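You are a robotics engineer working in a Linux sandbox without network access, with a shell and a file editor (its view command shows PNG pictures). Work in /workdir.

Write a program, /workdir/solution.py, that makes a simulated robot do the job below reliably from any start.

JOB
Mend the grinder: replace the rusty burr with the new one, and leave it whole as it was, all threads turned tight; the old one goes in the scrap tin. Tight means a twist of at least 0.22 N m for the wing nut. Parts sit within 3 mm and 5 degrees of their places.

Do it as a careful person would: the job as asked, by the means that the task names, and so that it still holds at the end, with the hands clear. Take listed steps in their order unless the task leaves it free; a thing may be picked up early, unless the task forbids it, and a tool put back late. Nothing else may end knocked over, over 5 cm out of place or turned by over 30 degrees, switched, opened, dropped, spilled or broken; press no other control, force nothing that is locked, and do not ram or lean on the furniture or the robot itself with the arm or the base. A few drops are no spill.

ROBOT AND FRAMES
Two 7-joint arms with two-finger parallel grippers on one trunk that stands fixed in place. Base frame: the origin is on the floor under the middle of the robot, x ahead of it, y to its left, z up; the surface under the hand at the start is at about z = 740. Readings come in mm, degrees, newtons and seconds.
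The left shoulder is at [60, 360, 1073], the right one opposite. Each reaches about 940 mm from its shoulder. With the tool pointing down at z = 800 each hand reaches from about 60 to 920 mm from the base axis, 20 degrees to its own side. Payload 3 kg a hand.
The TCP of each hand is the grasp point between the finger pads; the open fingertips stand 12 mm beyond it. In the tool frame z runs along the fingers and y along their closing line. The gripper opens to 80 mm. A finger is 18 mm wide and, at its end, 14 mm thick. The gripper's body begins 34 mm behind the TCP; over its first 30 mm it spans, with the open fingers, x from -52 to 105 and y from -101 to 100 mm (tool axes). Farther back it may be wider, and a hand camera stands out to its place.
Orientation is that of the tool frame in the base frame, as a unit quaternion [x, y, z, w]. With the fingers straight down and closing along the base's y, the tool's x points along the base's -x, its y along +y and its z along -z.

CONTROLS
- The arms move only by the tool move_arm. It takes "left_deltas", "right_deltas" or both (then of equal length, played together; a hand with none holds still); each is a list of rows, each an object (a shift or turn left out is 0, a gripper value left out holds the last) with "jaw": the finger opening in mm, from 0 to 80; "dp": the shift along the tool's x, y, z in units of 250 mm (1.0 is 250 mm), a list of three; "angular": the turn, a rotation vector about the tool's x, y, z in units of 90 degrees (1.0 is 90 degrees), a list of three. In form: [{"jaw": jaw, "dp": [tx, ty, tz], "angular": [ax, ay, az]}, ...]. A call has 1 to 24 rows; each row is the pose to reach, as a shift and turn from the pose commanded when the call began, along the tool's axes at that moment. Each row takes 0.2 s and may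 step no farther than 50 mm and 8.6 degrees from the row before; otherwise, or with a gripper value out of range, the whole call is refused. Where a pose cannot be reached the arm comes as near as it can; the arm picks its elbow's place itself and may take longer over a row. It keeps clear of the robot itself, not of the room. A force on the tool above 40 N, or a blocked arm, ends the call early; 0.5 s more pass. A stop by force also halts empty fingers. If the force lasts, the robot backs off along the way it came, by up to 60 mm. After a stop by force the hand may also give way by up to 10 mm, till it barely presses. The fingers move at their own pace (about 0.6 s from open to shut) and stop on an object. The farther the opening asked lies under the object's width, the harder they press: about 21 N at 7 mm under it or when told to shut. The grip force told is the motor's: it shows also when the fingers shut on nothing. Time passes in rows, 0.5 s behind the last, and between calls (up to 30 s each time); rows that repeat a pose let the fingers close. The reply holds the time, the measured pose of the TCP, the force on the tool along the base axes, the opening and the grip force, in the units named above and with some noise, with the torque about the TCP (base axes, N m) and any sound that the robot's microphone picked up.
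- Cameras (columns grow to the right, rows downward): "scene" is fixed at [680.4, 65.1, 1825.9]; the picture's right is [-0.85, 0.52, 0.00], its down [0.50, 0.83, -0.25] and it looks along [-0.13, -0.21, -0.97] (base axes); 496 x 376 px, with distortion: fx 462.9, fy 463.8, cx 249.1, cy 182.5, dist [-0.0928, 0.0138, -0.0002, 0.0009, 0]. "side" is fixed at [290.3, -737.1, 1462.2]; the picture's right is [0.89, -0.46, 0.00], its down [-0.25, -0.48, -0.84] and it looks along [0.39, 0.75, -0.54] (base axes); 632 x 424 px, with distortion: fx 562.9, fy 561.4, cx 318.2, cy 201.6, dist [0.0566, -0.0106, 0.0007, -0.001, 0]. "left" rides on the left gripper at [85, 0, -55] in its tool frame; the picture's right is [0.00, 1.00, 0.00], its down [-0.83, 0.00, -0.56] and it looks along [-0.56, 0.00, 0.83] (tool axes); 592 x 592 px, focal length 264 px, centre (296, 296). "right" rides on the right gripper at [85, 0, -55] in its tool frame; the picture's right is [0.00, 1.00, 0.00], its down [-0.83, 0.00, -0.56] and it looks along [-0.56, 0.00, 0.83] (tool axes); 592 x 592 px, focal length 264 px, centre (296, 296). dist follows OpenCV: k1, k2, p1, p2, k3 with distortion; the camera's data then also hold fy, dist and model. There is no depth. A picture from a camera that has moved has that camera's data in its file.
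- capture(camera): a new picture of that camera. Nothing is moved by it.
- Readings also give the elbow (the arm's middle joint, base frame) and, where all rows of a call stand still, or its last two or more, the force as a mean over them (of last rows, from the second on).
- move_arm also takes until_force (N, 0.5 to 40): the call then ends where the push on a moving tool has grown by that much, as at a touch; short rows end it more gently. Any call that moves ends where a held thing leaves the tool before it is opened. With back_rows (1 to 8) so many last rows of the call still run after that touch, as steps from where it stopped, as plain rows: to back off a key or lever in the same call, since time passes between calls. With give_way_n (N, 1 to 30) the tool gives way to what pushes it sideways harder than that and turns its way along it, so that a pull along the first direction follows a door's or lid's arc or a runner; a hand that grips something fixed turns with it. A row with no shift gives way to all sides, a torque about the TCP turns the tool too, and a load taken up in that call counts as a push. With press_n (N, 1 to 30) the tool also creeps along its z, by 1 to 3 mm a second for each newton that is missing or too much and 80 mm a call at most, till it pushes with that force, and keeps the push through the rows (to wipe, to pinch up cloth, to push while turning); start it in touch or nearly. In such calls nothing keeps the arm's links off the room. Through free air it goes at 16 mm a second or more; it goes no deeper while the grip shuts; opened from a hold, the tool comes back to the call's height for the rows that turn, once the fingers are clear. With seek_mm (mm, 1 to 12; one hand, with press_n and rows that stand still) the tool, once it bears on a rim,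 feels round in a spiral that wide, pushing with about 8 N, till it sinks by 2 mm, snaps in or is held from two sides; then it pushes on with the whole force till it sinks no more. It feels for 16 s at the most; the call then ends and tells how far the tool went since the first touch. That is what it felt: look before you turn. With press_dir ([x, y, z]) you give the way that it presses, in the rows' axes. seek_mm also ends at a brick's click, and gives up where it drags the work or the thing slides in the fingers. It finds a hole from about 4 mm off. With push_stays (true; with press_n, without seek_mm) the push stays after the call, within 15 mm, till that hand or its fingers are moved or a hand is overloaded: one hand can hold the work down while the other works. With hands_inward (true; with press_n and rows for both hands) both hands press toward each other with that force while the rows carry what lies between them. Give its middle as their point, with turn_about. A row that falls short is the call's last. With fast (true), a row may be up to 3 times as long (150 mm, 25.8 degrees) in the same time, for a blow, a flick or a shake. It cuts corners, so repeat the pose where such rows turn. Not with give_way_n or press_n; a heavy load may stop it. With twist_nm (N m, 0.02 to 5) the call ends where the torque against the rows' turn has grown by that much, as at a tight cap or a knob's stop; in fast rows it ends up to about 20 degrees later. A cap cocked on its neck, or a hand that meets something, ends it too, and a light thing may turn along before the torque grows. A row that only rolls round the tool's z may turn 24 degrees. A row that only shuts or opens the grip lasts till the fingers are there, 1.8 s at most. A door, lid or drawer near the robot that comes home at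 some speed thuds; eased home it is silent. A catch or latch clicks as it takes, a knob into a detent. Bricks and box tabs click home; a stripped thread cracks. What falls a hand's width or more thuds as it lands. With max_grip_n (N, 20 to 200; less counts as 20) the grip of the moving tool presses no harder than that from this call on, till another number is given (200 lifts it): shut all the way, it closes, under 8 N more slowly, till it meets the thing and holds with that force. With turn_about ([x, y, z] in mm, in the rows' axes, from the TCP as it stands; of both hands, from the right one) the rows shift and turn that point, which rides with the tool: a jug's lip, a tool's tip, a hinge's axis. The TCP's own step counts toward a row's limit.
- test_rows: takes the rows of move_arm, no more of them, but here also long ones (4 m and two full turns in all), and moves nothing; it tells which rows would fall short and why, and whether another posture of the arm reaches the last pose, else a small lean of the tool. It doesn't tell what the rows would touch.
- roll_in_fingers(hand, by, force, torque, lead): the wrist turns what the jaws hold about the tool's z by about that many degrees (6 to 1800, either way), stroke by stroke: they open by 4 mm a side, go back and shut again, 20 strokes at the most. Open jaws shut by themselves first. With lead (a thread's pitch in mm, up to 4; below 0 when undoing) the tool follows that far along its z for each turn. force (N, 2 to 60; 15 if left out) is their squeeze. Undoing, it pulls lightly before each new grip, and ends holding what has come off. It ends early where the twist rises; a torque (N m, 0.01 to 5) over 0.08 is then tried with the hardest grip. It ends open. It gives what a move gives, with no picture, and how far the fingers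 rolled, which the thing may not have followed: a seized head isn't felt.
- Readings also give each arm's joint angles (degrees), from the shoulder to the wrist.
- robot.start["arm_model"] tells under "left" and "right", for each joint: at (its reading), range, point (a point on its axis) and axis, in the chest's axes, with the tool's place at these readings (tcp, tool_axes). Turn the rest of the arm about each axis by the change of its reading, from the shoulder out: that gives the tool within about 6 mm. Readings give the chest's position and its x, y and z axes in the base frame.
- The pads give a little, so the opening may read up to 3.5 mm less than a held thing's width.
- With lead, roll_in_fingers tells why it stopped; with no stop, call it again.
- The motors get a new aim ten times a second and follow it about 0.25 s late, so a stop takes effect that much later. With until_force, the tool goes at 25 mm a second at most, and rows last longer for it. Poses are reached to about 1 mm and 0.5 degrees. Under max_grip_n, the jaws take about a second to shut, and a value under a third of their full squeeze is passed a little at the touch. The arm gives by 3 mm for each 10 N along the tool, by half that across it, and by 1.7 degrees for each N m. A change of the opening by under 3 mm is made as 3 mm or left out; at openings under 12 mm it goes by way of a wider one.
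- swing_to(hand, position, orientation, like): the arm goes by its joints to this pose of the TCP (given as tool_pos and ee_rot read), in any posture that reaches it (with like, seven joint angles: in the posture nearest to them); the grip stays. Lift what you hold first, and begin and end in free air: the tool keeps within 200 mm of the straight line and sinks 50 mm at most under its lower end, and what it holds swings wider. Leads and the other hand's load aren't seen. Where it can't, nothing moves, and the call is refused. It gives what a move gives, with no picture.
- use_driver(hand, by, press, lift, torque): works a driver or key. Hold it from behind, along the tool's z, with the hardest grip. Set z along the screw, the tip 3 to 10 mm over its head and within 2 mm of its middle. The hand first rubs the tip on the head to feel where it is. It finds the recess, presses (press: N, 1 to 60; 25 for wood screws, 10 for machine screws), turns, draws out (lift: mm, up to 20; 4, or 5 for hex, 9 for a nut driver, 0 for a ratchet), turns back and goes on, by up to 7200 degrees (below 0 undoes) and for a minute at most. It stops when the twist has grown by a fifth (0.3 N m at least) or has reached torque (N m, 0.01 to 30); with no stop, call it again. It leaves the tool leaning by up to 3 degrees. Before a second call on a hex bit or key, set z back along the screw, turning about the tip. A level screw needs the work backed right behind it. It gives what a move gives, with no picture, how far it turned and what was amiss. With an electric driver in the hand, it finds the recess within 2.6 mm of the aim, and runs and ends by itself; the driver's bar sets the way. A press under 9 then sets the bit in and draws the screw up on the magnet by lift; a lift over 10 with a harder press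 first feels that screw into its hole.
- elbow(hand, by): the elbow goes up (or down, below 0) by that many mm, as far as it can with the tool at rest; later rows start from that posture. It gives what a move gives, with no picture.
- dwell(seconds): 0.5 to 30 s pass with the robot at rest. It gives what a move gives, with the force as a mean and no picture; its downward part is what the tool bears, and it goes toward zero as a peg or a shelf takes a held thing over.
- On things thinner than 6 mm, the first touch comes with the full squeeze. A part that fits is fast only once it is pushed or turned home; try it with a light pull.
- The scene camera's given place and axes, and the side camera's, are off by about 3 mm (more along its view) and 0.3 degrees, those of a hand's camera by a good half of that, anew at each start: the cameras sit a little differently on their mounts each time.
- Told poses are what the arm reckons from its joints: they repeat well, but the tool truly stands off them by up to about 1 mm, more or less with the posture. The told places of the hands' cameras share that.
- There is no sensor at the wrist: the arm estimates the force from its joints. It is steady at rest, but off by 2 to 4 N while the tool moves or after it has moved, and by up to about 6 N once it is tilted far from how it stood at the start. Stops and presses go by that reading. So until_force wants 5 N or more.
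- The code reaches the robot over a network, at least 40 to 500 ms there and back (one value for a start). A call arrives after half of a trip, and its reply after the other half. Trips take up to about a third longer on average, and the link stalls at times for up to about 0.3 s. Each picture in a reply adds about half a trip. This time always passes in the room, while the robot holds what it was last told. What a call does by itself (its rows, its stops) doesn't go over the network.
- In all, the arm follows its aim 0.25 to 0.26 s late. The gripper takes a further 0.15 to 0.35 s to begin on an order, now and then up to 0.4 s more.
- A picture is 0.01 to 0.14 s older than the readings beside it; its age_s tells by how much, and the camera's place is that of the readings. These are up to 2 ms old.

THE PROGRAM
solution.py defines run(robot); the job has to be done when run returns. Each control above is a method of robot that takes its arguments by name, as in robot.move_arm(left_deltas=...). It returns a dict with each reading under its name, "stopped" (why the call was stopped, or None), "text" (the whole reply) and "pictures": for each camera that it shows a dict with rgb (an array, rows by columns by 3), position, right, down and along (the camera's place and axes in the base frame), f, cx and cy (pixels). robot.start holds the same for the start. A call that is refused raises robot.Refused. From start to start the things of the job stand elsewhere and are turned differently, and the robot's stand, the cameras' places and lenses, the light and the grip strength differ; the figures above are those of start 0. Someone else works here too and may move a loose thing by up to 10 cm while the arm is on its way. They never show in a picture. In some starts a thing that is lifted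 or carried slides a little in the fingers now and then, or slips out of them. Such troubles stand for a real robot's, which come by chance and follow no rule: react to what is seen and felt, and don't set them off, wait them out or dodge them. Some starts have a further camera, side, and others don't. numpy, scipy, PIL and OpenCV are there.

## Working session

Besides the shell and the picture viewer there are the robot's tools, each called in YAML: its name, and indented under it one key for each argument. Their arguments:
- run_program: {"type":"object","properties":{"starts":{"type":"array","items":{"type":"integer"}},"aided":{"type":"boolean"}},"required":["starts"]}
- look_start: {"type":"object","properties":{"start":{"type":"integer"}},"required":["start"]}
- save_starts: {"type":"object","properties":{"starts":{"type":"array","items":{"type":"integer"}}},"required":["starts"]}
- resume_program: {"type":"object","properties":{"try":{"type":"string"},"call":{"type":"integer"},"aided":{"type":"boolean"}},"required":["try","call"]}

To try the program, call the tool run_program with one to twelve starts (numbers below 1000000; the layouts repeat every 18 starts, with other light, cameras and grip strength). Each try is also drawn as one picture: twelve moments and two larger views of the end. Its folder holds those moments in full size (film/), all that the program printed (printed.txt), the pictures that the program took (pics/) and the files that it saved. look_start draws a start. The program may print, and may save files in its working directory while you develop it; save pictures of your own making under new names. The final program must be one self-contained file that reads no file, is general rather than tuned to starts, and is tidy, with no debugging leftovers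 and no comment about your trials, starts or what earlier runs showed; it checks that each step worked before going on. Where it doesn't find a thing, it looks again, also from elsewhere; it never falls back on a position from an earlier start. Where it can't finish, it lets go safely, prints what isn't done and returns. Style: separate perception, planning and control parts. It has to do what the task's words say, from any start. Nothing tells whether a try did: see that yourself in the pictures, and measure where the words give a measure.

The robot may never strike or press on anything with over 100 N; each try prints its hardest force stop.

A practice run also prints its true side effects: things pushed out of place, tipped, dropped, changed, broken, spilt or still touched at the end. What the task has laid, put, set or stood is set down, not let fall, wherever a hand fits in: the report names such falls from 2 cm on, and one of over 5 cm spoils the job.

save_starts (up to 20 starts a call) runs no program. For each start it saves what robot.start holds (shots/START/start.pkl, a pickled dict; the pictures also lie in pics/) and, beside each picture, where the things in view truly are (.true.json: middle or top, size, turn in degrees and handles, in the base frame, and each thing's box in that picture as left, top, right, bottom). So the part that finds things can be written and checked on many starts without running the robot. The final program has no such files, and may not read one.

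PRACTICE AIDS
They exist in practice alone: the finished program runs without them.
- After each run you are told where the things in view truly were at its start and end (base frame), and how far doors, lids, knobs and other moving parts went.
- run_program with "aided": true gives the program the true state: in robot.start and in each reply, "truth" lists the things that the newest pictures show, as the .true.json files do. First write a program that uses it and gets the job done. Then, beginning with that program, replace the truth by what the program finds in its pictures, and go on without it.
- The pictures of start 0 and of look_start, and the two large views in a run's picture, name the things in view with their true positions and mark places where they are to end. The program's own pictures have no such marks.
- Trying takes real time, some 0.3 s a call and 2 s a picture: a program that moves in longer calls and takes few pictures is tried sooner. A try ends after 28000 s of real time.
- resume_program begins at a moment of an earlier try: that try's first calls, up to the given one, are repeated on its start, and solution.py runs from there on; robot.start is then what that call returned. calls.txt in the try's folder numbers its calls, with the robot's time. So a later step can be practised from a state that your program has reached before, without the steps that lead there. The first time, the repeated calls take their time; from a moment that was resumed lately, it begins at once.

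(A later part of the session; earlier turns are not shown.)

```bash
cd /workdir && cat src/f_*.py src/g_*.py
```

```text
# ======================================================================================
# Planning: what the arms reach, how to grip the parts, where to put them and how to get there
# ======================================================================================

def pointing(position, yaw=0.0, lean=0.0):
    """The tool pointing down but for a lean toward the yaw's direction, with its camera behind."""
    return shift(*position) @ turn(z=yaw) @ turn(y=180 - lean)


class Arm:
    """The kinematics of one arm."""

    ELBOW = (36.0, 152.0)               # the elbow is neither stretched nor folded up
    OUTWARD = 32.0                      # leaning the tool away from the shoulder by more would straighten the wrist
    LINK = 52.0                         # the radius of the forearm and the wrist

    def __init__(self, start, side):
        model = start['arm_model'][side]
        chest = placed(np.eye(4), start['chest position'])
        chest[:3, :3] = np.transpose(start['chest axes'])
        self.rest, self.ranges = np.array(model['at']), np.array(model['range']) + [2.0, -2.0]
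        self.ranges[3] = self.ELBOW
        self.points, self.axes = carry(chest, model['point']), unit(model['axis'] @ chest[:3, :3].T)
        self.tool = placed(np.eye(4), carry(chest, model['tcp']))
        self.tool[:3, :3] = chest[:3, :3] @ np.transpose(model['tool_axes'])
        self.shoulder = self.points[0]
        tool, points, _ = self.forward(np.array([0, 0, 0, self.ELBOW[0] - 5, 0, 90, 0]))
        self.reach = np.linalg.norm(points[4] - self.shoulder)
        self.wrist = carry(inverse(tool), points[4])

    def forward(self, joints):
        """The tool's pose, and a point and a direction for each joint's axis."""
        pose, points, axes = np.eye(4), [], []
        turns = Rotation.from_rotvec(self.axes * (joints - self.rest)[:, None], degrees=True).as_matrix()
        for point, axis, rotation in zip(self.points, self.axes, turns):
            points.append(carry(pose, point))
            axes.append(pose[:3, :3] @ axis)
            pose[:3, :3] = pose[:3, :3] @ rotation
            pose[:3, 3] = points[-1] - pose[:3, :3] @ point
        return pose @ self.tool, np.array(points), np.array(axes)

    def bearing(self, tool):
        x, y = tool[:2, 3] - self.shoulder[:2]
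        return np.degrees(np.arctan2(y, x))

    def yaws(self, tool):
        """The least and the greatest yaw to which the last joint can roll the upright tool at this place."""
        return np.sort(self.bearing(tool) + self.ranges[6] * np.sign(self.axes[6, 2]))

    def yaw(self, tool):
        """The tool's yaw, counted on through the last joint's whole range."""
        middle = self.yaws(tool).mean()
        return middle + wrap(np.degrees(np.arctan2(-tool[0, 1], tool[1, 1])) - middle)

    def wrist_bent(self, tool):
        return tool[:2, 2] @ unit(tool[:2, 3] - self.shoulder[:2]) < np.sin(np.radians(self.OUTWARD))

    def within_reach(self, tool):
        """The tool's pose, drawn in toward the shoulder as far as is needed to keep the elbow bent."""
        for _ in range(4):
            x, y, z = carry(inverse(tool), self.shoulder)
            excess = np.hypot(np.hypot(x, y) - np.hypot(*self.wrist[:2]), z - self.wrist[2]) - self.reach
            tool = shift(*unit(self.shoulder[:2] - tool[:2, 3]) * max(0.0, excess)) @ tool
        return tool

    def solve(self, tool):
        """Joint angles for the tool's pose, with the elbow up and the wrist bent; None if it is out of reach."""
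        if not self.wrist_bent(tool):
            return None
        joints = np.array([0.0, 25.0, 0.0, 80.0, 0.0, 80.0, 0.0])
        joints[0] = self.bearing(tool) * np.sign(self.axes[0, 2])
        joints[6] = (self.yaw(tool) - self.bearing(tool)) * np.sign(self.axes[6, 2])
        free = np.ones(7)
        for _ in range(40):
            pose, points, axes = self.forward(joints)
            error = np.r_[(tool - pose)[:3, 3] / 300, np.radians(rotation_vector(tool @ inverse(pose)))]
            if np.linalg.norm(error) < 3e-3:
                return joints
            jacobian = np.vstack([np.cross(axes, pose[:3, 3] - points).T / 300, axes.T]) * free
            step = np.degrees(jacobian.T @ np.linalg.solve(jacobian @ jacobian.T + 1e-3 * np.eye(6), error))
            joints = np.clip(joints + step * min(1, 15 / (np.abs(step).max() + 1e-9)), *self.ranges.T)
            free = np.where((joints[:, None] == self.ranges).any(1), 0.1, 1.0)
        return None

    def strain(self, joints):
        """How awkward a posture is: small with all joints in the middle of their ranges."""
        share = (joints - self.ranges.mean(1)) / np.ptp(self.ranges, axis=1) * 2
        return (0.2 * share ** 2 + share ** 6).sum()

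    def links(self, joints):
        """Points along the middle of the forearm and the wrist."""
        _, points, axes = self.forward(joints)
        elbow, wrist, flange = points[3], points[4], points[6]
        corner = flange + axes[6] * ((wrist - flange) @ axes[6])
        bulge = wrist + 78 * axes[5] * np.sign(self.axes[0, 2])
        return np.vstack([along_line(*ends, 20) for ends in ((elbow, bulge), (bulge, wrist), (wrist, corner))])

    def between(self, start, goal, length, angle):
        """Poses from start to goal, no farther apart than length and angle, rolling the way that the wrist can."""
        swing = self.yaw(goal) - self.yaw(start)
        rest = rotation_vector(inverse(start) @ turn(z=-swing) @ goal)
        way = (goal - start)[:3, 3]
        count = int(np.ceil(max(np.linalg.norm(way) / length, (abs(swing) + np.linalg.norm(rest)) / angle, 1)))
        return [placed(turn(z=swing * t) @ start @ turn(*rest * t), start[:3, 3] + way * t)
                for t in np.arange(1, count + 1) / count]


class Grip(NamedTuple):
    """A way to hold a part."""
    tool: np.ndarray                    # the tool's pose in the part's frame
    width: float
    opening: float


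def grips(width, opening, *stances):
    """Grips of one width, each stance being the TCP's place ahead of the part's axis, its height and the lean."""
    return [Grip(pointing((ahead, 0, height), 0, lean), width, opening) for ahead, height, lean in stances]


GRIPS = {
    NUT: [Grip(pointing((0, 0, 22), 90), 45.6, 58)],
    BUSH: grips(28, 45, (0, 13.3, 0), (-2, 14.5, 20)),
    CRANK: grips(29, 45, (0, 13, 0), (0, 13.5, 15)),
    BELL: grips(54, 75, (0, 73, 45), (0, 73, 56)),
    RUNNER: grips(17, 35, (0, 90, 0), (-1, 90.5, 15), (-2, 91, 30)),
    BURR: grips(54, 70, (0, 13, 0), (-1, 14.5, 15), (-2, 16, 28), (-4, 15, 56), (1, 14.5, -12), (2, 16, -24),
                (0, 16.5, 0)),
}


# Where else a part can be pinched when it has fallen: a frame whose y is the closing line, the turns of that frame
# about the part's z that do as well, and the part's width there.
ANY_TURN = range(0, 180, 15)
PINCHES = {
    NUT: [(shift(z=16) @ turn(z=90), [0], 45.6), (shift(z=7), [0], 21)],
    BUSH: [(shift(z=4), ANY_TURN, 28)],
    CRANK: [(shift(z=6.5), [0], 29), (shift(68, 0, 34), ANY_TURN, 24), (shift(40, 0, 3.5), [0], 15.2)],
    BELL: [(shift(z=55), ANY_TURN, 54), (shift(z=70), ANY_TURN, 54), (shift(0, 36.6, 6), range(0, 360, 15), 5)],
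    RUNNER: [(shift(z=40), ANY_TURN, 24.6), (shift(z=64), ANY_TURN, 24.6)],
    BURR: [(shift(z=6.5), ANY_TURN, 54)],
}


def fallback_grips(shape, pose):
    """Grips from above with a level closing line, at all leans, on a part that lies in any way; each with a cost."""
    level = np.degrees(np.arctan2(pose[2, 1], pose[2, 0])) if tilt_of(pose) % 180 > 1 else 0.0
    for frame, turns, width in PINCHES[shape]:
        for angle, side in itertools.product(turns, (1, -1)):
            pinch = pose @ shift(frame[0, 3]) @ turn(z=angle + level * (len(turns) > 1)) @ shift(-frame[0, 3]) @ frame
            x, y, slope = side * pinch[:3, 1]
            if abs(slope) < (0.45 if len(turns) == 1 or tilt_of(pose) % 180 < 30 else 0.2):
                opening = min(width + 18, 78)
                for lean, depth in itertools.product(range(-60, 61, 5), (0, 8)):
                    tool = pointing(pinch[:3, 3], np.degrees(np.arctan2(-x, y)), lean) @ shift(z=-depth)
                    rise = max(0, shape.lowest(pose) + 2.2 - FINGER.lowest(hand_pieces(tool, opening)[0][1]))
                    if rise + depth < 13:
                        cost = 0.2 * abs(lean) + 1.5 * depth + rise + 30 * abs(slope)
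                        yield Grip(inverse(pose) @ shift(z=rise) @ tool, width, opening), cost


# Ways to hold the hand for a push: its lean and its roll, the opening, and the finger or fingers that push.
POKES = [(lean, roll, gap, fingers) for lean in (0, -15, 15, -30, -45, -60)
         for roll, gap, fingers in ((0, 0, [0, 1]), (0, 78, [0]), (0, 78, [1]), (-20, 78, [0]), (20, 78, [1]))]

TILTS = np.array([(lean, roll) for lean in np.arange(-62, 63, 1.0) for roll in range(-24, 25, 6)])
TILTED_TOOLS = np.array([turn(x=roll) @ pointing((0, 0, 0), 0, lean) for lean, roll in TILTS])


def way_down(shape, held, gap):
    """The tilt of the hand in which to let go of a held part on the table so that it ends most nearly upright.

    Returns a cost, and the part's orientation at that tilt.
    """
    ups = TILTED_TOOLS[:, 2, :3]
    *fingers, palm, wrist, part = ((carry(pose, piece.corners) @ ups.T).min(0)
                                   for piece, pose in [*hand_pieces(np.eye(4), gap), (shape, held)])
    downs = -ups @ held[:3, :3]
    rests = shape.topple(downs)
    costs = angle_between(rests, DOWN) + 0.6 * angle_between(downs, rests)
    costs += np.abs(TILTS) @ [0.2, 0.4] + 6 * np.maximum(0, part - np.min(fingers, axis=0))
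    costs[np.minimum(palm, wrist) < part + 6] = np.inf
    return costs.min(), placed(TILTED_TOOLS[costs.argmin()] @ held, 0)


def alike(shape, pose):
    """The poses in which a shape fills the same room. The bush is held square to the crank's hub, on which it lies."""
    return [pose @ turn(z=yaw) for yaw in range(0, 360, 90 if shape is BUSH else shape.period or 15)]


class Planner:
    """Chooses poses and ways that an arm reaches without touching anything."""

    TRAVEL = 105.0                      # the least height over the table at which the hand and its load travel
    MARGIN = 10.0                       # kept from all things but those being worked on

    def __init__(self, world):
        self.world = world

    def clear(self, tool, gap, load=(), near=(), margin=MARGIN, links=None, without=None):
        """Whether the hand and its load, a list of (shape, pose in the tool), keep off the table and the things.

        The fingers and the load may come close to the things in near.
        """
        hand = hand_pieces(tool, gap)
        working, body = hand[:2] + [(shape, tool @ held) for shape, held in load], hand[2:]
        if min(shape.lowest(pose) for shape, pose in body) < self.world.table + 4:
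            return False
        if min(shape.lowest(pose) for shape, pose in working) < self.world.table - 4:
            return False
        for thing in self.world.obstacles(without):
            points = carry(thing.pose, thing.shape.skin)
            if thing in near:
                checks = [(piece, 1.0) for piece in body] + [(piece, -1.0) for piece in working[:2]]
            else:
                checks = [(piece, margin) for piece in working + body]
            if any(shape.touches(carry(inverse(pose), points), room) for (shape, pose), room in checks):
                return False
            if links is not None and cdist(links, points[::5]).min() < Arm.LINK + margin:
                return False
        return True

    def stance(self, arm, tools, gap, near, rise, margin=MARGIN):
        """The least awkward of the tool poses that is clear and within reach, as is the way up from it; or None."""
        def free(tool, heights, room):
            return all(self.clear(shift(z=height) @ tool, gap, near=near, margin=room) for height in heights)

        options = []
        for tool in tools:
            if free(tool, np.linspace(0, rise, 4), margin):
                low = arm.solve(tool)
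                high = None if low is None else arm.solve(shift(z=rise) @ tool)
                if high is not None and self.clear(tool, gap, near=near, margin=margin, links=arm.links(low)):
                    options.append((arm.strain(low) + arm.strain(high), tool))
        ranked = (tool for _, tool in sorted(options, key=lambda option: option[0]))
        return next((tool for tool in ranked if free(tool, range(10, 260, 20), min(margin, 5))), None)

    def route(self, arm, start, goal, gap, load, pace):
        """Poses that lead up from start, and poses that lead across and down to goal, no higher than is needed.

        Where a leaning tool would straighten the wrist on its way round, it is stood upright for the turn.
        """
        def least_height(tool):
            pieces = hand_pieces(tool, gap) + [(shape, tool @ held) for shape, held in load]
            return tool[2, 3] + self.world.table + self.TRAVEL - min(shape.lowest(pose) for shape, pose in pieces)

        def way(stations):
            return stations[:1] + [pose for a, b in zip(stations, stations[1:]) for pose in arm.between(a, b, *pace)]

        stations = [start, goal]
        if not all(map(arm.wrist_bent, way(stations))):
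            stations[1:1] = [pointing(pose[:3, 3], arm.yaw(pose)) for pose in stations]
        floor = max(map(least_height, way(stations)))
        for margin, extra in itertools.product((15, 8, 3), range(0, 260, 20)):
            raised = [shift(z=max(0, floor + extra - pose[2, 3])) @ pose for pose in stations]
            across = [arm.within_reach(pose) for pose in way(raised)]
            if all(self.clear(pose, gap, load, margin=min(margin, 3) if index == 0 else margin)
                   for index, pose in enumerate(across[:-1])):
                up, down = (list(map(arm.within_reach, way(ends))) for ends in ([start, raised[0]], [raised[-1], goal]))
                return up[1:], across + down[:-1] + [goal]
        raise Retry('there is no clear way')

    def righting(self, part, hands):
        """A hand, a grip and a tool pose to take a part that lies awkwardly, so as to set it down better; or None."""
        options, known = [], {}
        for grip, cost in fallback_grips(part.shape, part.pose):
            tool = part.pose @ grip.tool
            heights = [shape.lowest(pose) - self.world.table for shape, pose in hand_pieces(tool, grip.opening)]
            if min(heights[:2]) > 0.5 and min(heights[2:]) > 5:
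                held = inverse(grip.tool)
                key = tuple(held[:3, 2:].round(2).flat) + (part.shape.period and held[0, 0].round(2),)
                if key not in known:
                    known[key] = way_down(part.shape, held, grip.width)[0]
                options.append((cost + known[key], grip, tool))
        trials = [(cost + penalty + 5 * index, margin, hand, grip, tool) for cost, grip, tool in options
                  for margin, penalty in ((10, 0), (5, 10), (2, 25)) for index, hand in enumerate(hands)]
        for _, margin, hand, grip, tool in sorted(trials, key=lambda trial: trial[0]):
            if self.stance(hand.arm, [tool], grip.opening, self.world.beside(part.pose), 70, margin) is not None:
                return hand, grip, tool
        return None

    def ways_out(self, part):
        """The shifts that take a part farther from the other things, above all the tall ones; the best first."""
        others = np.vstack([carry(pose, shape.skin) for shape, pose in self.world.pieces(part)])
        lowness = np.maximum(0, self.world.table + 60 - others[:, 2])

        def room(way):
            return (np.linalg.norm((others - part.middle - way)[:, :2], axis=1) + lowness).min()

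        def free(way):
            return not any(part.shape.touches(carry(inverse(shift(*way * share - DOWN) @ part.pose), others), -1.0)
                           for share in (0.25, 0.5, 0.75, 1.0))

        ways = [length * turn(z=angle)[:3, 0] for angle in range(0, 360, 15) for length in (30, 70)]
        return sorted((way for way in ways if room(way) > room(0) + 3 and free(way)), key=room, reverse=True)

    def pushing(self, part, hands):
        """A hand, an opening and the tool's first and last pose to push a cornered part out; or None."""
        points = carry(part.pose, part.shape.skin)
        low = points[points[:, 2] < points[:, 2].min() + 14]
        for margin, way in itertools.product((6, 2.5), self.ways_out(part)):
            ahead = unit(way)
            lane = low[np.abs(np.cross(low - low.mean(0), ahead)[:, 2]) < 16]
            back = low.mean(0) - ahead * (((low.mean(0) - lane) @ ahead).max(initial=0) + 4)
            for (lean, roll, gap, fingers), yaw in itertools.product(POKES, range(0, 360, 15)):
                tool = turn(z=yaw) @ turn(x=roll) @ pointing((0, 0, 0), 0, lean)
                corners = np.vstack([carry(hand_pieces(tool, gap)[finger][1], FINGER.corners) for finger in fingers])
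                tip = corners[corners[:, 2] < corners[:, 2].min() + 20]
                front = tip.mean(0) + ahead * ((tip - tip.mean(0)) @ ahead).max()
                first = placed(tool, [*(back - front)[:2], low[:, 2].min() + 3 - corners[:, 2].min()])
                sweep = [shift(*(way + 4 * ahead) * share) @ first for share in (0, 1, 0.5, 0.25, 0.75)]
                if all(self.clear(pose, gap, margin=margin, without=part) for pose in [*sweep, shift(z=50) @ sweep[1]]):
                    for hand in hands:
                        reaches = hand.arm.solve(sweep[1]) is not None
                        if reaches and self.stance(hand.arm, [first], gap, [part], 70, margin) is not None:
                            return hand, gap, first, sweep[1]
        return None

    def lookouts(self, arm, place, height, yaws):
        """Tool poses from which the camera sees a place, at the height or as little above it as can be."""
        for yaw in arm.bearing(shift(*place)) + np.array(yaws):
            for rise, back in itertools.product(range(height, height + 160, 50), (0.3, 0.0, 0.6, 1.0)):
                tool = pointing((*place[:2], self.world.table + rise), yaw) @ shift(x=back * rise)
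                sight = along_line(place, (tool @ CAMERA_MOUNT)[:3, 3], 4)[8:]
                hidden = any(shape.holds(carry(inverse(pose), sight)).any() for shape, pose in self.world.pieces())
                if not hidden and self.stance(arm, [tool], 80, (), 20, 20) is not None:
                    yield tool
                    break

    def parking(self, part, arms):
        """Free places well within the table, away from the other things and handy for all the arms; the best first."""
        world = self.world
        room = cv2.distanceTransform(world.bare.astype(np.uint8), cv2.DIST_L2, 5)[::4, ::4] * world.CELL
        places, room = world.grid()[::4, ::4][room > part.shape.radius + 35], room[room > part.shape.radius + 35]
        cost = 0.1 * np.linalg.norm(places - world.base.pose[:3, 3], axis=1) + np.maximum(0, 150 - room)
        for arm in arms:
            reach = np.linalg.norm((places - arm.shoulder)[:, :2], axis=1)
            cost += np.maximum(0, 500 - reach) + 2 * np.maximum(0, reach - 700)
        for thing in world.obstacles():
            apart = cdist(places[:, :2], carry(thing.pose, thing.shape.skin[::7])[:, :2]).min(1)
            wanted = 150 if max(thing.shape.height, part.shape.height) > 45 else 80
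            cost += np.maximum(0, wanted - apart) + 1000 * (apart < part.shape.radius + 20)
        return places[np.argsort(cost)]


# ======================================================================================
# Control: moving one hand, feeling with it and looking through its camera
# ======================================================================================

class Hand:
    """One arm with its gripper and its camera."""

    def __init__(self, robot, side):
        self.robot, self.side, self.arm = robot, side, Arm(robot.start, side)
        self.home = pointing(self.arm.shoulder * [1, 1.65, 1] + [560, 0, 10])
        self.mounts = []                # measurements of the camera's pose on the tool
        self.part = self.held = self.grip = None    # what it holds, that part's pose in the tool, and how
        self.wary = 0                   # how many of the next moves are to be made by feel
        self.read(robot.start)
        self.aim = self.tool            # the pose last commanded

    @property
    def load(self):
        return [(self.part.shape, self.held)] if self.part else []

    @property
    def contorted(self):
        """Whether the wrist has folded over or, with nothing held, the upper arm is twisted; either cramps the arm."""
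        return self.joints[5] < 0 or abs(self.joints[4]) > 140 or abs(self.joints[2]) > 80 and not self.part

    def read(self, reply):
        self.tool = shift(*reply[f'{self.side}_tool_pos'])
        self.tool[:3, :3] = Rotation.from_quat(reply[f'{self.side}_ee_rot']).as_matrix()
        self.gap = reply[f'{self.side}_finger_gap']
        self.twist = reply[f'{self.side}_wrist_torque'][2]
        self.joints = np.array(reply[f'{self.side}_joint angles'])

    def call(self, control, **arguments):
        """Use one of the robot's controls; returns why it stopped, if it did."""
        try:
            reply = getattr(self.robot, control)(**arguments)
        except self.robot.Refused as refusal:
            raise Retry(f'the robot refused a move ({refusal})') from refusal
        self.read(reply)
        return reply['stopped']

    def play(self, poses, jaw=None, **limits):
        """Go through the poses and come to rest; returns whether nothing stopped the hand."""
        poses = [*poses, poses[-1], poses[-1]]
        while poses:
            batch, poses = poses[:24], poses[24:]
            rows, turned = [], np.zeros(3)
            for step in inverse(self.aim) @ batch:
                rotation = rotation_vector(step)
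                turned = rotation - 360 * unit(rotation) if rotation @ turned < -90 ** 2 else rotation
                rows.append({'dp': (step[:3, 3] / 250).tolist(), 'angular': (turned / 90).tolist()})
            if jaw is not None:
                rows[0]['jaw'] = float(jaw)
            stopped = self.call('move_arm', **{f'{self.side}_deltas': rows}, **limits)
            if not stopped and np.linalg.norm((self.tool - batch[-1])[:3, 3]) > 4:
                self.call('dwell', seconds=1.0)
                stopped = np.linalg.norm((self.tool - batch[-1])[:3, 3]) > 6
            self.aim = self.tool if stopped else batch[-1]
            if self.part and self.gap < max(self.grip.width - 5, 1.5):
                raise Slip(f'the {self.part.name} slipped')
            if stopped:
                return False
        return True

    def move(self, *goals, jaw=None):
        """Go through free air, in straight lines; slowly and by feel if the hand has just been held up."""
        pace, poses = (25, 5) if self.part else (40, 7), [self.aim]
        for goal in goals:
            if not np.allclose(goal, poses[-1], atol=1e-3):
                poses += self.arm.between(poses[-1], goal, *pace)
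        if poses[1:] or jaw is not None:
            limits = {'until_force': 15} if self.wary else {}
            self.wary = max(0, self.wary - 1)
            if not self.play(poses[1:] or poses, jaw, **limits):
                self.wary = 3
                raise Retry('the hand was held up on its way')

    def settle(self, goal, within=0.25):
        """Go to a pose and work off the arm's small errors."""
        self.move(goal)
        for _ in range(3):
            error = (goal - self.tool)[:3, 3]
            if np.linalg.norm(error[:2]) < within:
                break
            self.play([shift(*error) @ self.aim])

    def feel(self, distance, force=6.0):
        """Go up or down by the distance, but no farther than a touch; returns how much of the way is left."""
        goal = shift(z=distance) @ self.aim
        height = self.tool[2, 3] + distance
        step = 1 if abs(distance) < 17 else 1.5 if abs(distance) < 25 else 5
        if not self.play(self.arm.between(self.aim, goal, step, 5), until_force=force):
            self.aim = placed(goal, [*goal[:2, 3], self.tool[2, 3]])
        return abs(self.tool[2, 3] - height)

    def roll(self, angle, rise=0.0, step=22.5, jaw=None, **limits):
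        """Turn the upright tool anticlockwise about its own axis, once the fingers are at the given opening."""
        count = int(np.ceil(abs(angle) / step)) or 1
        shares = np.arange(1, count + 1) / count
        opening = [] if jaw is None else [self.aim]
        return self.play(opening + [self.aim @ shift(z=-rise * t) @ turn(z=-angle * t) for t in shares], jaw, **limits)

    def turn_held(self, angle, rise=0.0):
        """Turn the held part anticlockwise about the vertical through its foot."""
        foot = shift(*(self.aim @ self.held)[:3, 3])
        count = int(np.ceil(abs(angle) / 7.5)) or 1
        shares = np.arange(1, count + 1) / count
        return self.play([foot @ shift(z=rise * t) @ turn(z=angle * t) @ inverse(foot) @ self.aim for t in shares])

    def rock(self, force):
        """Press the held part down while turning it to and fro and stirring it a little."""
        foot = shift(*(self.aim @ self.held)[:3, 3])
        phases = np.linspace(0, 4 * np.pi, 17)[1:]
        sways = [shift(0.8 * np.sin(phase), 0.8 * np.sin(1.5 * phase)) @ turn(z=3 * np.sin(phase / 2))
                 for phase in phases]
        poses = [foot @ sway @ inverse(foot) @ self.aim for sway in sways]
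        self.play(poses, press_n=force, press_dir=(DOWN @ self.aim[:3, :3]).tolist())
        self.aim = self.tool

    def unfold(self):
        """Swing the arm, high over the table, into its ordinary posture."""
        self.play(self.arm.between(self.aim, shift(z=max(0, self.home[2, 3] - self.aim[2, 3])) @ self.aim, 25, 5))
        self.call('swing_to', hand=self.side, position=self.home[:3, 3].tolist(),
                  orientation=Rotation.from_matrix(self.home[:3, :3]).as_quat().tolist(),
                  like=self.arm.solve(self.home).tolist())
        self.aim = self.tool

    def set_jaw(self, jaw):
        if not any(self.play([self.aim], jaw) for _ in range(3)):
            raise Retry('the fingers were held up')

    def look(self):
        picture = self.robot.capture(camera=self.side)['pictures'][self.side]
        if len(self.mounts) < 5 and self.gap > 78:
            self.mounts += [mount for mount in [calibrate(picture, self.gap)] if mount is not None]
        mount = placed(self.mounts[0], np.median(self.mounts, axis=0)[:3, 3]) if self.mounts else CAMERA_MOUNT
        screens = hand_pieces(self.tool, self.gap)[:3] + [(shape, self.tool @ held) for shape, held in self.load]
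        return View(picture, mount, self.tool, screens)
```

```bash
cd /workdir && sed -n 1,300p src/h_*.py
```

```text
# ======================================================================================
# The job
# ======================================================================================

class Job:
    """The steps of the job. Each step starts from what is known of the world, so it can be tried again."""

    ATTEMPTS = 10
    SURVEY = [(520, -330, 1120), (520, -80, 1120), (500, 120, 1120),    # places of the hand for looking over the table
              (620, -200, 1100), (600, 40, 1100), (480, -520, 1120)]
    AROUND = [(0, 0), (1.2, 0), (-1.2, 0), (0, 1.2), (0, -1.2), (2, 1.2), (-2, -1.2), (2, -1.2), (-2, 1.2)]
    PITCH = 1.5                         # of the spindle's thread
    TIGHT = 0.55                        # N m: the 0.22 asked for, and room for the error of the reading

    def __init__(self, robot):
        self.world = World()
        self.plan = Planner(self.world)
        self.hands = self.right, self.left = Hand(robot, 'right'), Hand(robot, 'left')
        self.hand = self.right          # the one at work
        self.threaded = False           # whether the nut has been started on its thread again

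    def steps(self):
        world = self.world
        stack = [world.bush, world.crank, world.bell, world.runner]
        return [('find the things', self.survey), ('measure the grinder', self.measure),
                *[(f'take off the {part.name}', partial(self.park, part)) for part in [world.nut, *stack]],
                ('put the rusty burr in the tin', self.scrap),
                *[(f'fit the {part.name}', partial(self.fit, part)) for part in [world.new_burr, *stack[::-1]]],
                ('screw the wing nut tight', self.screw_on), ('check the work', self.check)]

    def run(self):
        steps = self.steps()
        try:
            while steps:
                self.persist(*steps[0])
                del steps[0]
            print('Done: the new burr is fitted, the nut is tight and the rusty burr is in the tin.')
        except Exception as trouble:
            print(f'Stopped: {trouble}. Not done: {"; ".join(name for name, _ in steps)}.')
        ending = [('set down what is held', self.empty_hand), ('let go', self.let_go), ('withdraw', self.rest)]
        for name, step in ending:
            try:
                self.persist(name, step)
            except Exception as trouble:
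                print(f'Stopped: {trouble}.')

    def persist(self, name, step):
        for _ in range(self.ATTEMPTS):
            try:
                return step()
            except Retry as trouble:
                print(f'{name}: {trouble}')
                if isinstance(trouble, Slip):
                    self.sort_out_slip()
        raise Failed(f'could not {name}')

    # ---- getting about

    def travel(self, goal, jaw=None):
        """Take the hand to a pose, over the things. The opening of the fingers changes only if they are empty."""
        hand = self.hand
        jaw = None if hand.part else jaw
        if hand.contorted:
            hand.unfold()
        pace = (20, 4) if hand.part else (30, 6)
        up, across = self.plan.route(hand.arm, hand.aim, goal, max(hand.gap, jaw or 0), hand.load, pace)
        hand.move(*up)
        hand.move(*across, jaw=jaw)

    def look_from(self, tool, jaw=80):
        self.travel(tool, jaw)
        return self.hand.look()

    def rest(self):
        """Take the hand at work out of the way."""
        self.travel(self.hand.home, jaw=80)

    def use(self, hand):
        if hand is not self.hand:
            self.rest()
            self.hand = hand
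        if not hand.mounts:
            self.look_from(hand.home)

    # ---- finding things

    def survey(self):
        self.hand = self.left
        self.rest()
        self.hand, views = self.right, []
        for place in self.SURVEY:
            views.append(self.look_from(pointing(place), jaw=20 if len(views) == 1 else 80))
            if len(views) >= 3 and not self.world.survey(views):
                return
        missing = [thing.name for thing in self.world.survey(views) if thing is not self.world.leaflet]
        if missing:
            raise Retry(f'the {missing[0]} is not to be seen')

    def grinder_views(self, height=50):
        """Views from three sides, with the tool at the height above the nut's seat."""
        top = carry(self.world.axis, [0, 0, self.world.nut.seat + height])
        return [self.look_from(self.hand.arm.within_reach(pointing(top, yaw))) for yaw in (-60, 30, 120)]

    def measure(self):
        views = self.grinder_views()
        self.world.measure_grinder(views)
        if not self.world.follow(self.world.nut, views):
            raise Retry('the wing nut is not to be seen')

    def search_views(self, thing):
        """Views round where a thing was lost, then all over the table, then round the grinder."""
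        arm, last = self.hand.arm, carry(thing.lost_at, thing.shape.middle)
        yield from map(self.look_from, self.plan.lookouts(arm, last, 240, (0, 70, -70)))
        yield from (self.look_from(tool) for tool in map(pointing, self.SURVEY) if arm.solve(tool) is not None)
        yield from map(self.look_from, self.plan.lookouts(arm, self.world.axis[:3, 3], 300, (100, -100, 150, -150)))

    def close_views(self, place, height):
        """Views of a place from two sides, as far as the hand gets there."""
        lookouts = self.plan.lookouts(self.hand.arm, place, height, (0, 60, -60, 120, -120, 180))
        return [self.look_from(tool) for tool in itertools.islice(lookouts, 2)]

    def find_perched(self, thing):
        """Look whether a part lost over the grinder is on the spindle, or a burr lost near the bell on top of that."""
        world, bell = self.world, self.world.bell
        if thing.seat and np.linalg.norm((thing.lost_at - world.axis)[:2, 3]) < 45:
            return world.on_spindle(thing, self.grinder_views(95))
        if thing.shape is BURR:
            self.find(bell)
            if bell.stands and np.linalg.norm((thing.lost_at - bell.pose)[:2, 3]) < 130:
                views = self.close_views(carry(bell.pose, [0, 0, BELL.height + 20]), 200)
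                if len(views) > 1:
                    self.confirm(bell, views)
                    return world.on_bell(thing, views)
        return False

    def find(self, thing):
        """Make sure that a thing's pose is known. A clear sighting ends the search; else the best one counts."""
        if thing.pose is not None:
            return
        if not self.hand.part:
            self.use(self.right)
        if self.find_perched(thing):
            return
        inspected, best = [], (None, thing.seen)
        for view in self.search_views(thing):
            leads = (place for place in self.world.leads(thing, view)
                     if all(np.linalg.norm(place - other) > 25 for other in inspected))
            for place in itertools.islice(leads, 2):
                inspected.append(place)
                if views := self.close_views(place, 130):
                    best = max(best, self.world.locate(thing, views, place), key=lambda fit: fit[1])
                if best[1] > thing.seen + 0.07:
                    thing.pose = best[0]
                    return
        thing.pose = best[0]
        if thing.pose is None:
            raise Retry(f'the {thing.name} is not to be found')

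    def confirm(self, thing, views):
        """Bring a thing's pose up to date, or else note that it is lost."""
        if not self.world.follow(thing, views):
            thing.lose(thing.pose)
            raise Retry(f'the {thing.name} is not where it was')

    def approach(self, thing, tool, gap):
        """Bring the tool over its place at a thing, and make sure that the thing is still there.

        Returns the tool's pose at the thing as it lies now.
        """
        views, planned = [], thing.pose
        for height in (30,) if self.world.on_grinder(planned) else (70, 30):
            before = thing.pose
            goal = shift(z=height) @ before @ inverse(planned) @ tool
            if views:
                self.hand.move(goal)
            views.append(self.hand.look() if views else self.look_from(goal, gap))
            self.confirm(thing, views)
            if np.abs(carry(thing.pose - before, thing.shape.skin)).max() > (12 if len(views) == 1 else 4):
                raise Retry(f'the {thing.name} had shifted')
        return thing.pose @ inverse(planned) @ tool

    # ---- choosing how to hold a part

    def rise(self, pose):
        """How far something at this pose must be lifted to be free."""
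        top = self.world.axis[2, 3] + SPINDLE.height
        return top + 12 - pose[2, 3] if self.world.on_grinder(pose) else 70

    def stance(self, hand, shape, pose, tool, gap, margin):
        """The best tool pose for having a shape at a pose, with the tool as given in the shape's frame; or None."""
        if hand is not self.right and self.world.on_grinder(pose):
            return None
        tools = [turned @ tool for turned in alike(shape, pose)]
        return self.plan.stance(hand.arm, tools, gap, self.world.beside(pose), self.rise(pose), margin)

    def choose(self, shape, pose, goal=None):
        """A hand, a grip and a tool pose to take a standing part so that it can be put at the goal; or None."""
        if tilt_of(pose) > (25 if self.world.on_grinder(pose) else 10):
            return None
        for margin, grip, hand in itertools.product((10, 5, 2), GRIPS[shape], self.hands):
            if goal is None or self.stance(hand, shape, goal, grip.tool, grip.width + 6, margin) is not None:
                tool = self.stance(hand, shape, pose, grip.tool, grip.opening, margin)
                if tool is not None:
                    return hand, grip, tool
        return None

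    def placing(self, pose):
        """The tool pose that has the held part at the pose, or None."""
        hand = self.hand
        tools = (self.stance(hand, hand.part.shape, pose, inverse(hand.held), hand.gap + 6, margin)
                 for margin in (10, 5, 2))
        return next((tool for tool in tools if tool is not None), None)

    def stand(self, goal):
        """The place on top of the bell where a burr changes grips on its way to the goal; None if that won't do."""
        bell = self.world.bell
        self.find(bell)
        pose = bell.pose @ shift(z=BELL.height)
        return pose if tilt_of(pose) < 3 and self.choose(BURR, pose, goal) else None

    # ---- handling parts

    def fetch(self, part, goal):
        """Get the part into a hand that can put it at the goal; returns the tool's pose for that."""
        world = self.world
        for _ in range(self.ATTEMPTS):
            hand = self.hand
            if hand.part is part:
                if (tool := self.placing(goal)) is not None:
                    return tool
                stand = self.stand(goal) if part.shape is BURR else None
                if stand is not None and (tool := self.placing(stand)) is not None:
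                    self.lay(tool, world.bell)
            self.empty_hand()
            self.find(part)
            choice = self.choose(part.shape, part.pose, goal)
            if choice is None and part.shape is BURR:
                if self.stand(goal) is None and world.bell not in world.beside(part.pose):
                    self.park(world.bell)
                if (stand := self.stand(goal)) is not None:
                    choice = self.choose(BURR, part.pose, stand)
            self.take(part, choice)
        raise Failed(f'the {part.name} cannot be brought to its place')

    def park(self, part):
        """Stand a part on a free place on the table."""
        for _ in range(self.ATTEMPTS):
            if self.hand.part is not part:
                self.empty_hand()
                self.find(part)
                self.take(part)
            self.empty_hand()
            if part.stands:
                return
        raise Failed(f'the {part.name} cannot be stood up')

    def take(self, part, choice=None):
        """Pick up a part, as chosen or else in the way that is best for standing it on the table."""
        choice = choice or self.choose(part.shape, part.pose) or self.plan.righting(part, self.hands)
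        if choice is None:
            self.push_out(part)
            raise Retry(f'the {part.name} had to be pushed into the open')
        hand, grip, tool = choice
        self.use(hand)
        tool = self.approach(part, tool, grip.opening)
        on_bell = part.shape is BURR and self.world.bell in self.world.beside(part.pose)
        goal = shift(z=2.5) @ tool if on_bell else tool     # the fingertips must miss the bell, which is as wide
        hand.settle(shift(z=16) @ goal, 0.5)
        if hand.feel(goal[2, 3] - hand.tool[2, 3], 8) > 3:
            hand.feel(25, 15)
            raise Retry(f'the fingers met something on their way to the {part.name}')
        hand.settle(goal, 0.5)
        off = inverse(hand.tool) @ tool
        hand.held = placed(off, off[:3, 3] * [1, 0, 1]) @ inverse(grip.tool)
        self.shut(grip)
        on_grinder = self.world.on_grinder(part.pose)
        hand.part, hand.grip, part.pose = part, grip, None
        if on_grinder and part is self.world.nut:
            self.unscrew()
        elif on_grinder:
            hand.move(upright(hand.tool @ hand.held) @ inverse(hand.held))
        if hand.feel(self.rise(hand.tool @ hand.held), 14) > 5:
            self.release()
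            raise Retry(f'the {part.name} stuck')

    def push_out(self, part):
        """Push a part that the fingers cannot get round toward the open table."""
        push = None if self.world.on_grinder(part.pose) else self.plan.pushing(part, self.hands)
        if push is None:
            raise Failed(f'no hand can get at the {part.name}')
        hand, gap, first, last = push
        self.use(hand)
        self.travel(shift(z=40) @ first, gap)
        if hand.feel(-40, 8) < 3:
            hand.play(hand.arm.between(hand.aim, last, 4, 5), until_force=10)
        part.lose(shift(*(hand.tool - first)[:2, 3]) @ part.pose)
        hand.feel(50, 15)
```

```bash
cd /workdir && sed -n 301,570p src/h_*.py; cat mk.py lg.sh rs.sh off.py reg.py
```

```text
    def shut(self, grip):
        self.hand.set_jaw(0)
        if abs(self.hand.gap - grip.width + 1) > 3:
            self.hand.set_jaw(grip.opening)
            self.hand.feel(30, 15)
            raise Retry('the fingers did not get a proper hold')

    def release(self, opening=None, surface=None):
        """Let go, lift the hand and look whether the part stays as it was left, or as it must settle on a surface."""
        hand = self.hand
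        part, hand.part = hand.part, None
        part.pose = hand.tool @ hand.held
        if surface is not None:
            part.pose = part.shape.toppled(part.pose, surface)
        hand.set_jaw(opening or hand.grip.opening)
        hand.feel(35, 15)
        self.confirm(part, [hand.look()])

    def sort_out_slip(self):
        """Find out what the fingers have closed on: a narrower place of the part, nothing, or the grinder."""
        hand = self.hand
        hand.call('dwell', seconds=1.0)
        top = self.world.axis[2, 3] + SPINDLE.height + NUT.height
        at_grinder = self.world.on_grinder(hand.tool) and hand.tool[2, 3] < top + 2
        if hand.gap > 1.5 and not at_grinder:
            hand.grip = hand.grip._replace(width=hand.gap + 1)
            return
        part, hand.part = hand.part, None
        part.lose(hand.tool @ hand.held)
        if at_grinder:
            hand.set_jaw(hand.grip.opening)

    def check_hold(self, views):
        """Measure how the part sits in the fingers; returns whether it is seen there."""
        hand = self.hand
        held, support = in_fingers(hand.part.shape, hand.held, views)
        if support > 0.33:
            hand.held = held
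        return support > 0.33

    def check_room(self, pose):
        """Make sure that the hand can still bring the part to a pose, with the part as it now sits in the fingers."""
        hand, near = self.hand, self.world.beside(pose)
        for height in (0, 15, 30):
            if not self.plan.clear(shift(z=height) @ pose @ inverse(hand.held), hand.gap + 6, near=near, margin=0):
                raise Retry(f'there is no room for the hand with the {hand.part.name} as it is held')

    def lay(self, tool, support=None):
        """Set the held part down with the tool at this pose, on the table or on a support that may have been moved."""
        hand = self.hand
        pose = tool @ hand.held
        view = self.look_from(shift(z=30) @ tool)
        seen = self.check_hold([view])
        if support:
            pose = inverse(support.pose) @ pose
            self.confirm(support, [view])
            pose = support.pose @ pose
        tool = pose @ inverse(hand.held)
        self.check_room(pose)
        hand.settle(shift(z=10 if seen else 30) @ tool, 0.5)
        if hand.feel(-16 if seen else -60) > 11 and seen:
            hand.feel(25, 15)
            raise Retry(f'the {hand.part.name} met something on its way down')
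        self.release(hand.gap + 7 if support is self.world.tin else None, hand.part.shape.lowest(pose))

    def empty_hand(self):
        """Set down what the hand holds on a free place, as nearly upright as the grip allows."""
        hand = self.hand
        if hand.part:
            shape = hand.part.shape
            tilted = way_down(shape, hand.held, hand.gap)[1]
            tilted = shape.grounded(shift(*-carry(tilted, shape.middle)) @ tilted, 0.0)
            hands = self.hands if hand is self.left or shape in (BELL, BURR) else [hand]
            for place in self.plan.parking(hand.part, [each.arm for each in hands])[:120:3]:
                tools = [shift(*place) @ turn(z=yaw) @ tilted @ inverse(hand.held) for yaw in range(0, 360, 15)]
                tool = self.plan.stance(hand.arm, tools, hand.grip.opening, (), 70, 20)
                if tool is not None:
                    return self.lay(tool)
            raise Failed(f'there is no room for the {hand.part.name}')

    def let_go(self):
        """The last resort for a part that could not be set down properly: lower it until it touches, and open."""
        hand = self.hand
        if hand.part:
            hand.feel(self.world.table - hand.tool[2, 3])
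            hand.part = None
            hand.set_jaw(hand.grip.opening)

    # ---- the work on the grinder

    def scrap(self):
        tin, burr = self.world.tin, self.world.old_burr
        self.find(tin)
        self.lay(self.fetch(burr, tin.pose @ shift(z=4)), tin)
        if (np.abs(carry(inverse(tin.pose), burr.middle)) > [34, 24, 18]).any():
            raise Retry('the rusty burr does not lie in the tin')

    def line_up(self, part, tool):
        """Hold the part over the spindle, with the tool turned as given, and measure both from two sides."""
        hand = self.hand
        over = shift(z=self.rise(tool @ hand.held)) @ tool
        sides = [over @ shift(y=side) for side in (-25, 25)]
        inward = shift(*sum((hand.arm.within_reach(side) - side)[:3, 3] for side in sides))
        views = [self.look_from(inward @ sides[0])]
        hand.move(inward @ sides[1])
        views.append(hand.look())
        self.world.sight_spindle(views)
        if part is self.world.crank:
            self.world.follow(self.world.runner, views)
        if not self.check_hold(views):
            self.empty_hand()
            raise Retry(f'the {part.name} did not sit well in the fingers')

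    def aims(self, pose):
        """Tool poses that have the held part at the pose, and then at places ever farther round it."""
        hand = self.hand
        for x, y in self.AROUND:
            self.check_hold([hand.look()])
            tool = pose @ inverse(hand.held)
            yield shift(*carry(turn(z=hand.arm.yaw(tool)), [x, y, 0])) @ tool

    def lower_to(self, height):
        """Lower the tool until the part is on its seat, at about this height; where the part binds, rock it."""
        hand = self.hand
        for force in (8, 14, 20):
            if hand.tool[2, 3] > height + 12:
                hand.feel(height + 8 - hand.tool[2, 3], force + 2)
            hand.feel(height - 5 - hand.tool[2, 3], force)
            if hand.tool[2, 3] < height + 3:
                break
            hand.rock(force)

    def fit(self, part):
        world = self.world
        if self.hand.part is not part:
            self.find(part)
            if world.seated(part):
                return
        seat = world.seat_of(part)
        tool = self.fetch(part, seat)
        hand = self.hand
        turned = inverse(seat) @ tool @ hand.held
        self.line_up(part, tool)
        seat = world.seat_of(part) @ turned
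        self.check_room(seat)
        entry = {world.bell: 4, world.crank: 13}.get(part, SPINDLE.height - part.seat)
        hand.move(shift(z=self.rise(seat) - 4) @ seat @ inverse(hand.held))
        if self.rise(seat) - entry > 20:
            hand.feel(entry + 12 - self.rise(seat), 8)
        for tool in self.aims(seat):
            hand.settle(shift(z=entry + 3) @ tool)
            hand.feel(-10)
            if hand.tool[2, 3] < tool[2, 3] + entry - 2.5:
                break
            hand.feel(7, 15)
        else:
            raise Retry(f'the {part.name} would not go on')
        self.lower_to(tool[2, 3])
        if part is world.crank:
            hand.turn_held(wrap(yaw_of(world.axis) - yaw_of(hand.tool @ hand.held)), 0.5)
        self.release()
        if not world.seated(part):
            raise Retry(f'the {part.name} is not down on its seat')

    def nut_is_free(self):
        """Pull lightly on the held nut."""
        free = self.hand.feel(3, 20) < 1.4
        if not free:
            self.hand.move(shift(z=-3) @ self.hand.aim)
        return free

    def unscrew(self):
        """Undo the nut, which the hand has gripped, by half turns until it comes off."""
        hand, nut = self.hand, self.world.nut
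        end = hand.arm.yaws(hand.tool)[1] - 6
        for _ in range(20):
            angle = end - hand.arm.yaw(hand.aim)
            hand.roll(angle, angle * self.PITCH / 360)
            if (hand.tool @ hand.held)[2, 3] > self.world.axis[2, 3] + SPINDLE.height - 3.5 and self.nut_is_free():
                return
            hand.part, nut.pose = None, hand.tool @ hand.held
            hand.roll(-180, jaw=hand.grip.opening)
            self.shut(hand.grip)
            hand.part, nut.pose = nut, None
        self.release()
        raise Failed('the wing nut does not come off')

    def start_nut(self):
        """Set the nut on the spindle and turn it as far as the wrist goes; the thread has to hold it against a pull."""
        world, nut = self.world, self.world.nut
        self.fetch(nut, world.seat_of(nut))
        hand = self.hand
        low, high = hand.arm.yaws(world.axis) + [12, -12]
        turned = turn(z=high - 90 - yaw_of(world.axis)) @ shift(z=SPINDLE.height)
        self.line_up(nut, world.spindle.pose @ turned @ inverse(hand.held))
        top = world.spindle.pose @ turned
        hand.move(shift(z=8) @ top @ inverse(hand.held))
        for tool in self.aims(top):
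            hand.settle(shift(z=3) @ tool)
            hand.feel(-8, 5)
            hand.turn_held(low - high, (low - high) * self.PITCH / 360)
            if not self.nut_is_free():
                return self.release()
            hand.feel(7, 15)
            hand.move(shift(z=8) @ tool)
        raise Retry('the thread did not take')

    def tighten_nut(self):
        """Drive the nut down with the half open fingers behind its wings; returns whether it came tight."""
        world, hand = self.world, self.hand
        low, high = hand.arm.yaws(world.axis) + [8, -8]
        yaw = high - (high - yaw_of(world.nut.pose)) % 180
        over = pointing(carry(world.spindle.pose, [0, 0, world.nut.seat + 54]), yaw)
        self.travel(over, jaw=32)
        hand.settle(over, 0.5)
        if hand.feel(-30, 8) > 3:
            hand.feel(30, 15)
            return False
        slack = [hand.twist]            # the readings with the fingers off the wings
        twists = [0.0, 0.0]             # how far the readings while turning are above those
        short_steps = 0                 # how many are left to go, once the nut has been felt to bear
        for _ in range(120):
            room = hand.arm.yaw(hand.aim) - low
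            if min(twists[-2:]) > self.TIGHT:
                break
            if room < 12:
                hand.roll(25)
                hand.roll(180, jaw=58)
                hand.roll(-21, jaw=32, step=4)
                slack.append(hand.twist)
                continue
            if short_steps or twists[-1] > self.TIGHT / 2:
                hand.roll(-3)
                short_steps = max(0, short_steps - 1)
            elif not hand.roll(-min(room, 84), step=4, twist_nm=0.4):
                short_steps = 8
            twists.append(hand.twist - np.median(slack))
        hand.roll(20)
        hand.feel(35, 15)
        return min(twists[-2:]) > self.TIGHT

    def screw_on(self):
        world, nut = self.world, self.world.nut
        if not self.threaded:
            self.start_nut()
            self.threaded = True
        tight = self.tighten_nut()
        nut.lose(world.seat_of(nut))
        self.threaded = world.on_spindle(nut, self.grinder_views())
        if not (tight and world.seated(nut)):
            raise Retry('the wing nut is not down tight')

    def check(self):
        """Look once more at the whole grinder."""
        world = self.world
        self.use(self.right)
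        views = self.grinder_views()
        for part in (world.bell, world.crank, world.bush, world.nut):
            if not (world.follow(part, views) and world.seated(part)):
                raise Retry(f'the {part.name} is not seen in its place')


def run(robot):
    Job(robot).run()
# mk.py final | [from=RUN:CALL] [steps=N]
import sys,glob,base64,zlib,subprocess
s=''.join(open(f).read() for f in sorted(glob.glob('/workdir/src/[a-h]_*.py')))
if sys.argv[1:]!=['final']:
    cfg={}
    for a in sys.argv[1:]:
        k,v=a.split('=',1)
        if k=='from':
            r,c=v.split(':'); cfg['state']=base64.b64encode(zlib.compress(open(sorted(glob.glob(f'/workdir/runs/*{r}'))[-1]+f'/s{int(c):04d}.pkl','rb').read())).decode()
        else: cfg[k]=eval(v)
    s+=open('/workdir/dev/trace.py').read().replace('__CFG__',repr(cfg))
open('/workdir/solution.py','w').write(s)
subprocess.run(['python3','-c','import solution'],cwd='/workdir')
# lg.sh run [from call] [to call]: summary lines only, or all lines in a range
f=$(ls -d /workdir/runs/*$1 | tail -1)/log.txt
if [ -z "$2" ]; then grep -E "STOP|DROP|LOCATE|CAND|RIPPLE|RIGHTING|FOLLOW|HELD|SPINDLE|TROUBLE|SPOT|AXIS|Error|File|END|LOOK" $f | awk '/LOOK/{l=$4;next}{print "L" l,$0}' | sed 's/  */ /g' | cut -c1-150; else awk -v a=$2 -v b=$3 '{c=substr($1,2)+0} c>=a&&c<=b' $f | sed 's/  */ /g' | cut -c1-200; fi
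# rs.sh RUN : compact trouble summary for all starts of a run
for d in /workdir/runs/$1_start*; do echo "== $(basename $d) $(grep -c . $d/log.txt) $(grep AXIS $d/log.txt | tail -1 | sed 's/.*AXIS//;s/ y.*//')"; sh /workdir/lg.sh $(basename $d) | grep -E "STOP|TROUBLE|LOCATE|ONSP|RIGHTING|RIPPLE|Error" | grep -v -E "tighten_nut|ONSPINDLE wing nut True.*91[234]\.|slipped out" | sed 's/stopped in row.*hand)//;s/the commanded.*//;s/^L[0-9]* //;s/the held thing left the tool/SLIP/;s/lay.look_from.travel/lay/' | cut -c1-${2:-105}; grep "tighten_nut r" $d/log.txt | tail -9 | head -7 | sed -E 's/.*\] y(-?[0-9]+) .*Tz (-?[0-9.]+) J.*/\1:\2/' | tr '\n' ' '; echo; done
"""offline: rebuild Views from an unaided try's pics"""
import json,glob,cv2,numpy as np
from solution import *
np.set_printoptions(suppress=True,precision=2,linewidth=200)
def cam(p):
    T=np.eye(4); T[:3,0],T[:3,1],T[:3,2],T[:3,3]=p['right'],p['down'],p['along'],p['position']
    u,_,vt=np.linalg.svd(T[:3,:3]); T[:3,:3]=u@vt; return T
def load(run,k,side='right'):
    f=f'/workdir/runs/{run}/pics/{k:03d}_{side}'
    p=json.load(open(f+'.json')); p['rgb']=cv2.imread(f+'.png')[...,::-1].copy(); return p
def numbers(run,side='right'): return sorted(int(f.split('/')[-1].split('_')[0]) for f in glob.glob(f'/workdir/runs/{run}/pics/*_{side}.json'))
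def draw(v,pieces,scale=2):
    im=cv2.resize(v.image[...,::-1],None,fx=scale,fy=scale,interpolation=cv2.INTER_CUBIC)
    for (s,p),c in zip(pieces,[(0,0,255),(0,255,0),(255,0,0),(0,255,255)]*5):
        for x,y in (v.project(carry(p,v.outline(s,p)[0]))+.5)*scale-.5: cv2.circle(im,(int(round(x)),int(round(y))),1,c,-1)
    return im
from off import *
import pickle,sys,re
from multiprocessing import Pool
SH={t.name:t for t in World().things}
def view(d):
    p=d['pic']; p['rgb']=cv2.imdecode(p['png'],1)
    return View(p,d['mount'],d['tool'],hand_pieces(d['tool'],d['gap'])[:3]+([(SH[d['part']].shape,d['tool']@d['held'])] if d['part'] else []))
def world(d):
    w=World(); w.axis,w.table=d['axis'],d['table']
    for t in w.things: t.pose=d['poses'][t.name]
    return w
def register(w,views):
    on=w.beside(w.axis)
    group=[(t.shape,placed(upright(inverse(w.axis)@t.pose),[0,0,t.seat])) for t in on]
    return refine(group,w.axis,views,[1.5,1.5,2,.01,.01,.01],w.pieces(*on),reach=6.0)
def one(run):
    out=[]; fs=sorted(glob.glob(f'{run}/v*.pkl')); D=[pickle.load(open(f,'rb')) for f in fs]
    for a,b in zip(D,D[1:]):
        if 'line_up.look_from' in a['tag'] and b['tag'].endswith('line_up'):
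            w=world(b); V=[view(a),view(b)]; q,s=register(w,V)
            w.sight_spindle(V); old=(w.spindle.pose-w.axis)[:3,3]
            out.append((b['part'],np.r_[(q-w.axis)[:3,3],s,old]))
    return out
if __name__=='__main__':
    R=sum(Pool(6).map(one,sorted(glob.glob('runs/03[34]_*'))),[])
    for k in ('new burr','runner','bell','crank','bush','wing nut'):
        A=np.array([r for n,r in R if n==k]); print(k,len(A),'group',A[:,:3].mean(0),A[:,:3].std(0),'max',np.abs(A[:,:3]).max(0),'sup min %.2f'%A[:,3].min(),'| spindle',A[:,4:].mean(0),A[:,4:].std(0),'unseen',(np.abs(A[:,4:]).sum(1)==0).sum())
    d=pickle.load(open('runs/037_start100/v010.pkl','rb')); w=world(d)
    for t in (w.crank,w.bush,w.nut,w.old_burr,w.bell): t.pose=None
    w.new_burr.pose=w.axis@shift(z=64)
    for ks in ((654,656),(624,626),(592,594),(561,563)):
        V=[]
        for k in ks:
            p=load('036_start100',k); tool=cam(p)@inverse(CAMERA_MOUNT); held=inverse(GRIPS[BELL][0].tool)
            V.append(View(p,d['mount'],tool,hand_pieces(tool,53)[:3]+[(BELL,tool@held)]))
        q,s=register(w,V); print(ks,(q-w.axis)[:3,3],s,in_fingers(BELL,held,V)[0][:3,3]-held[:3,3])
```

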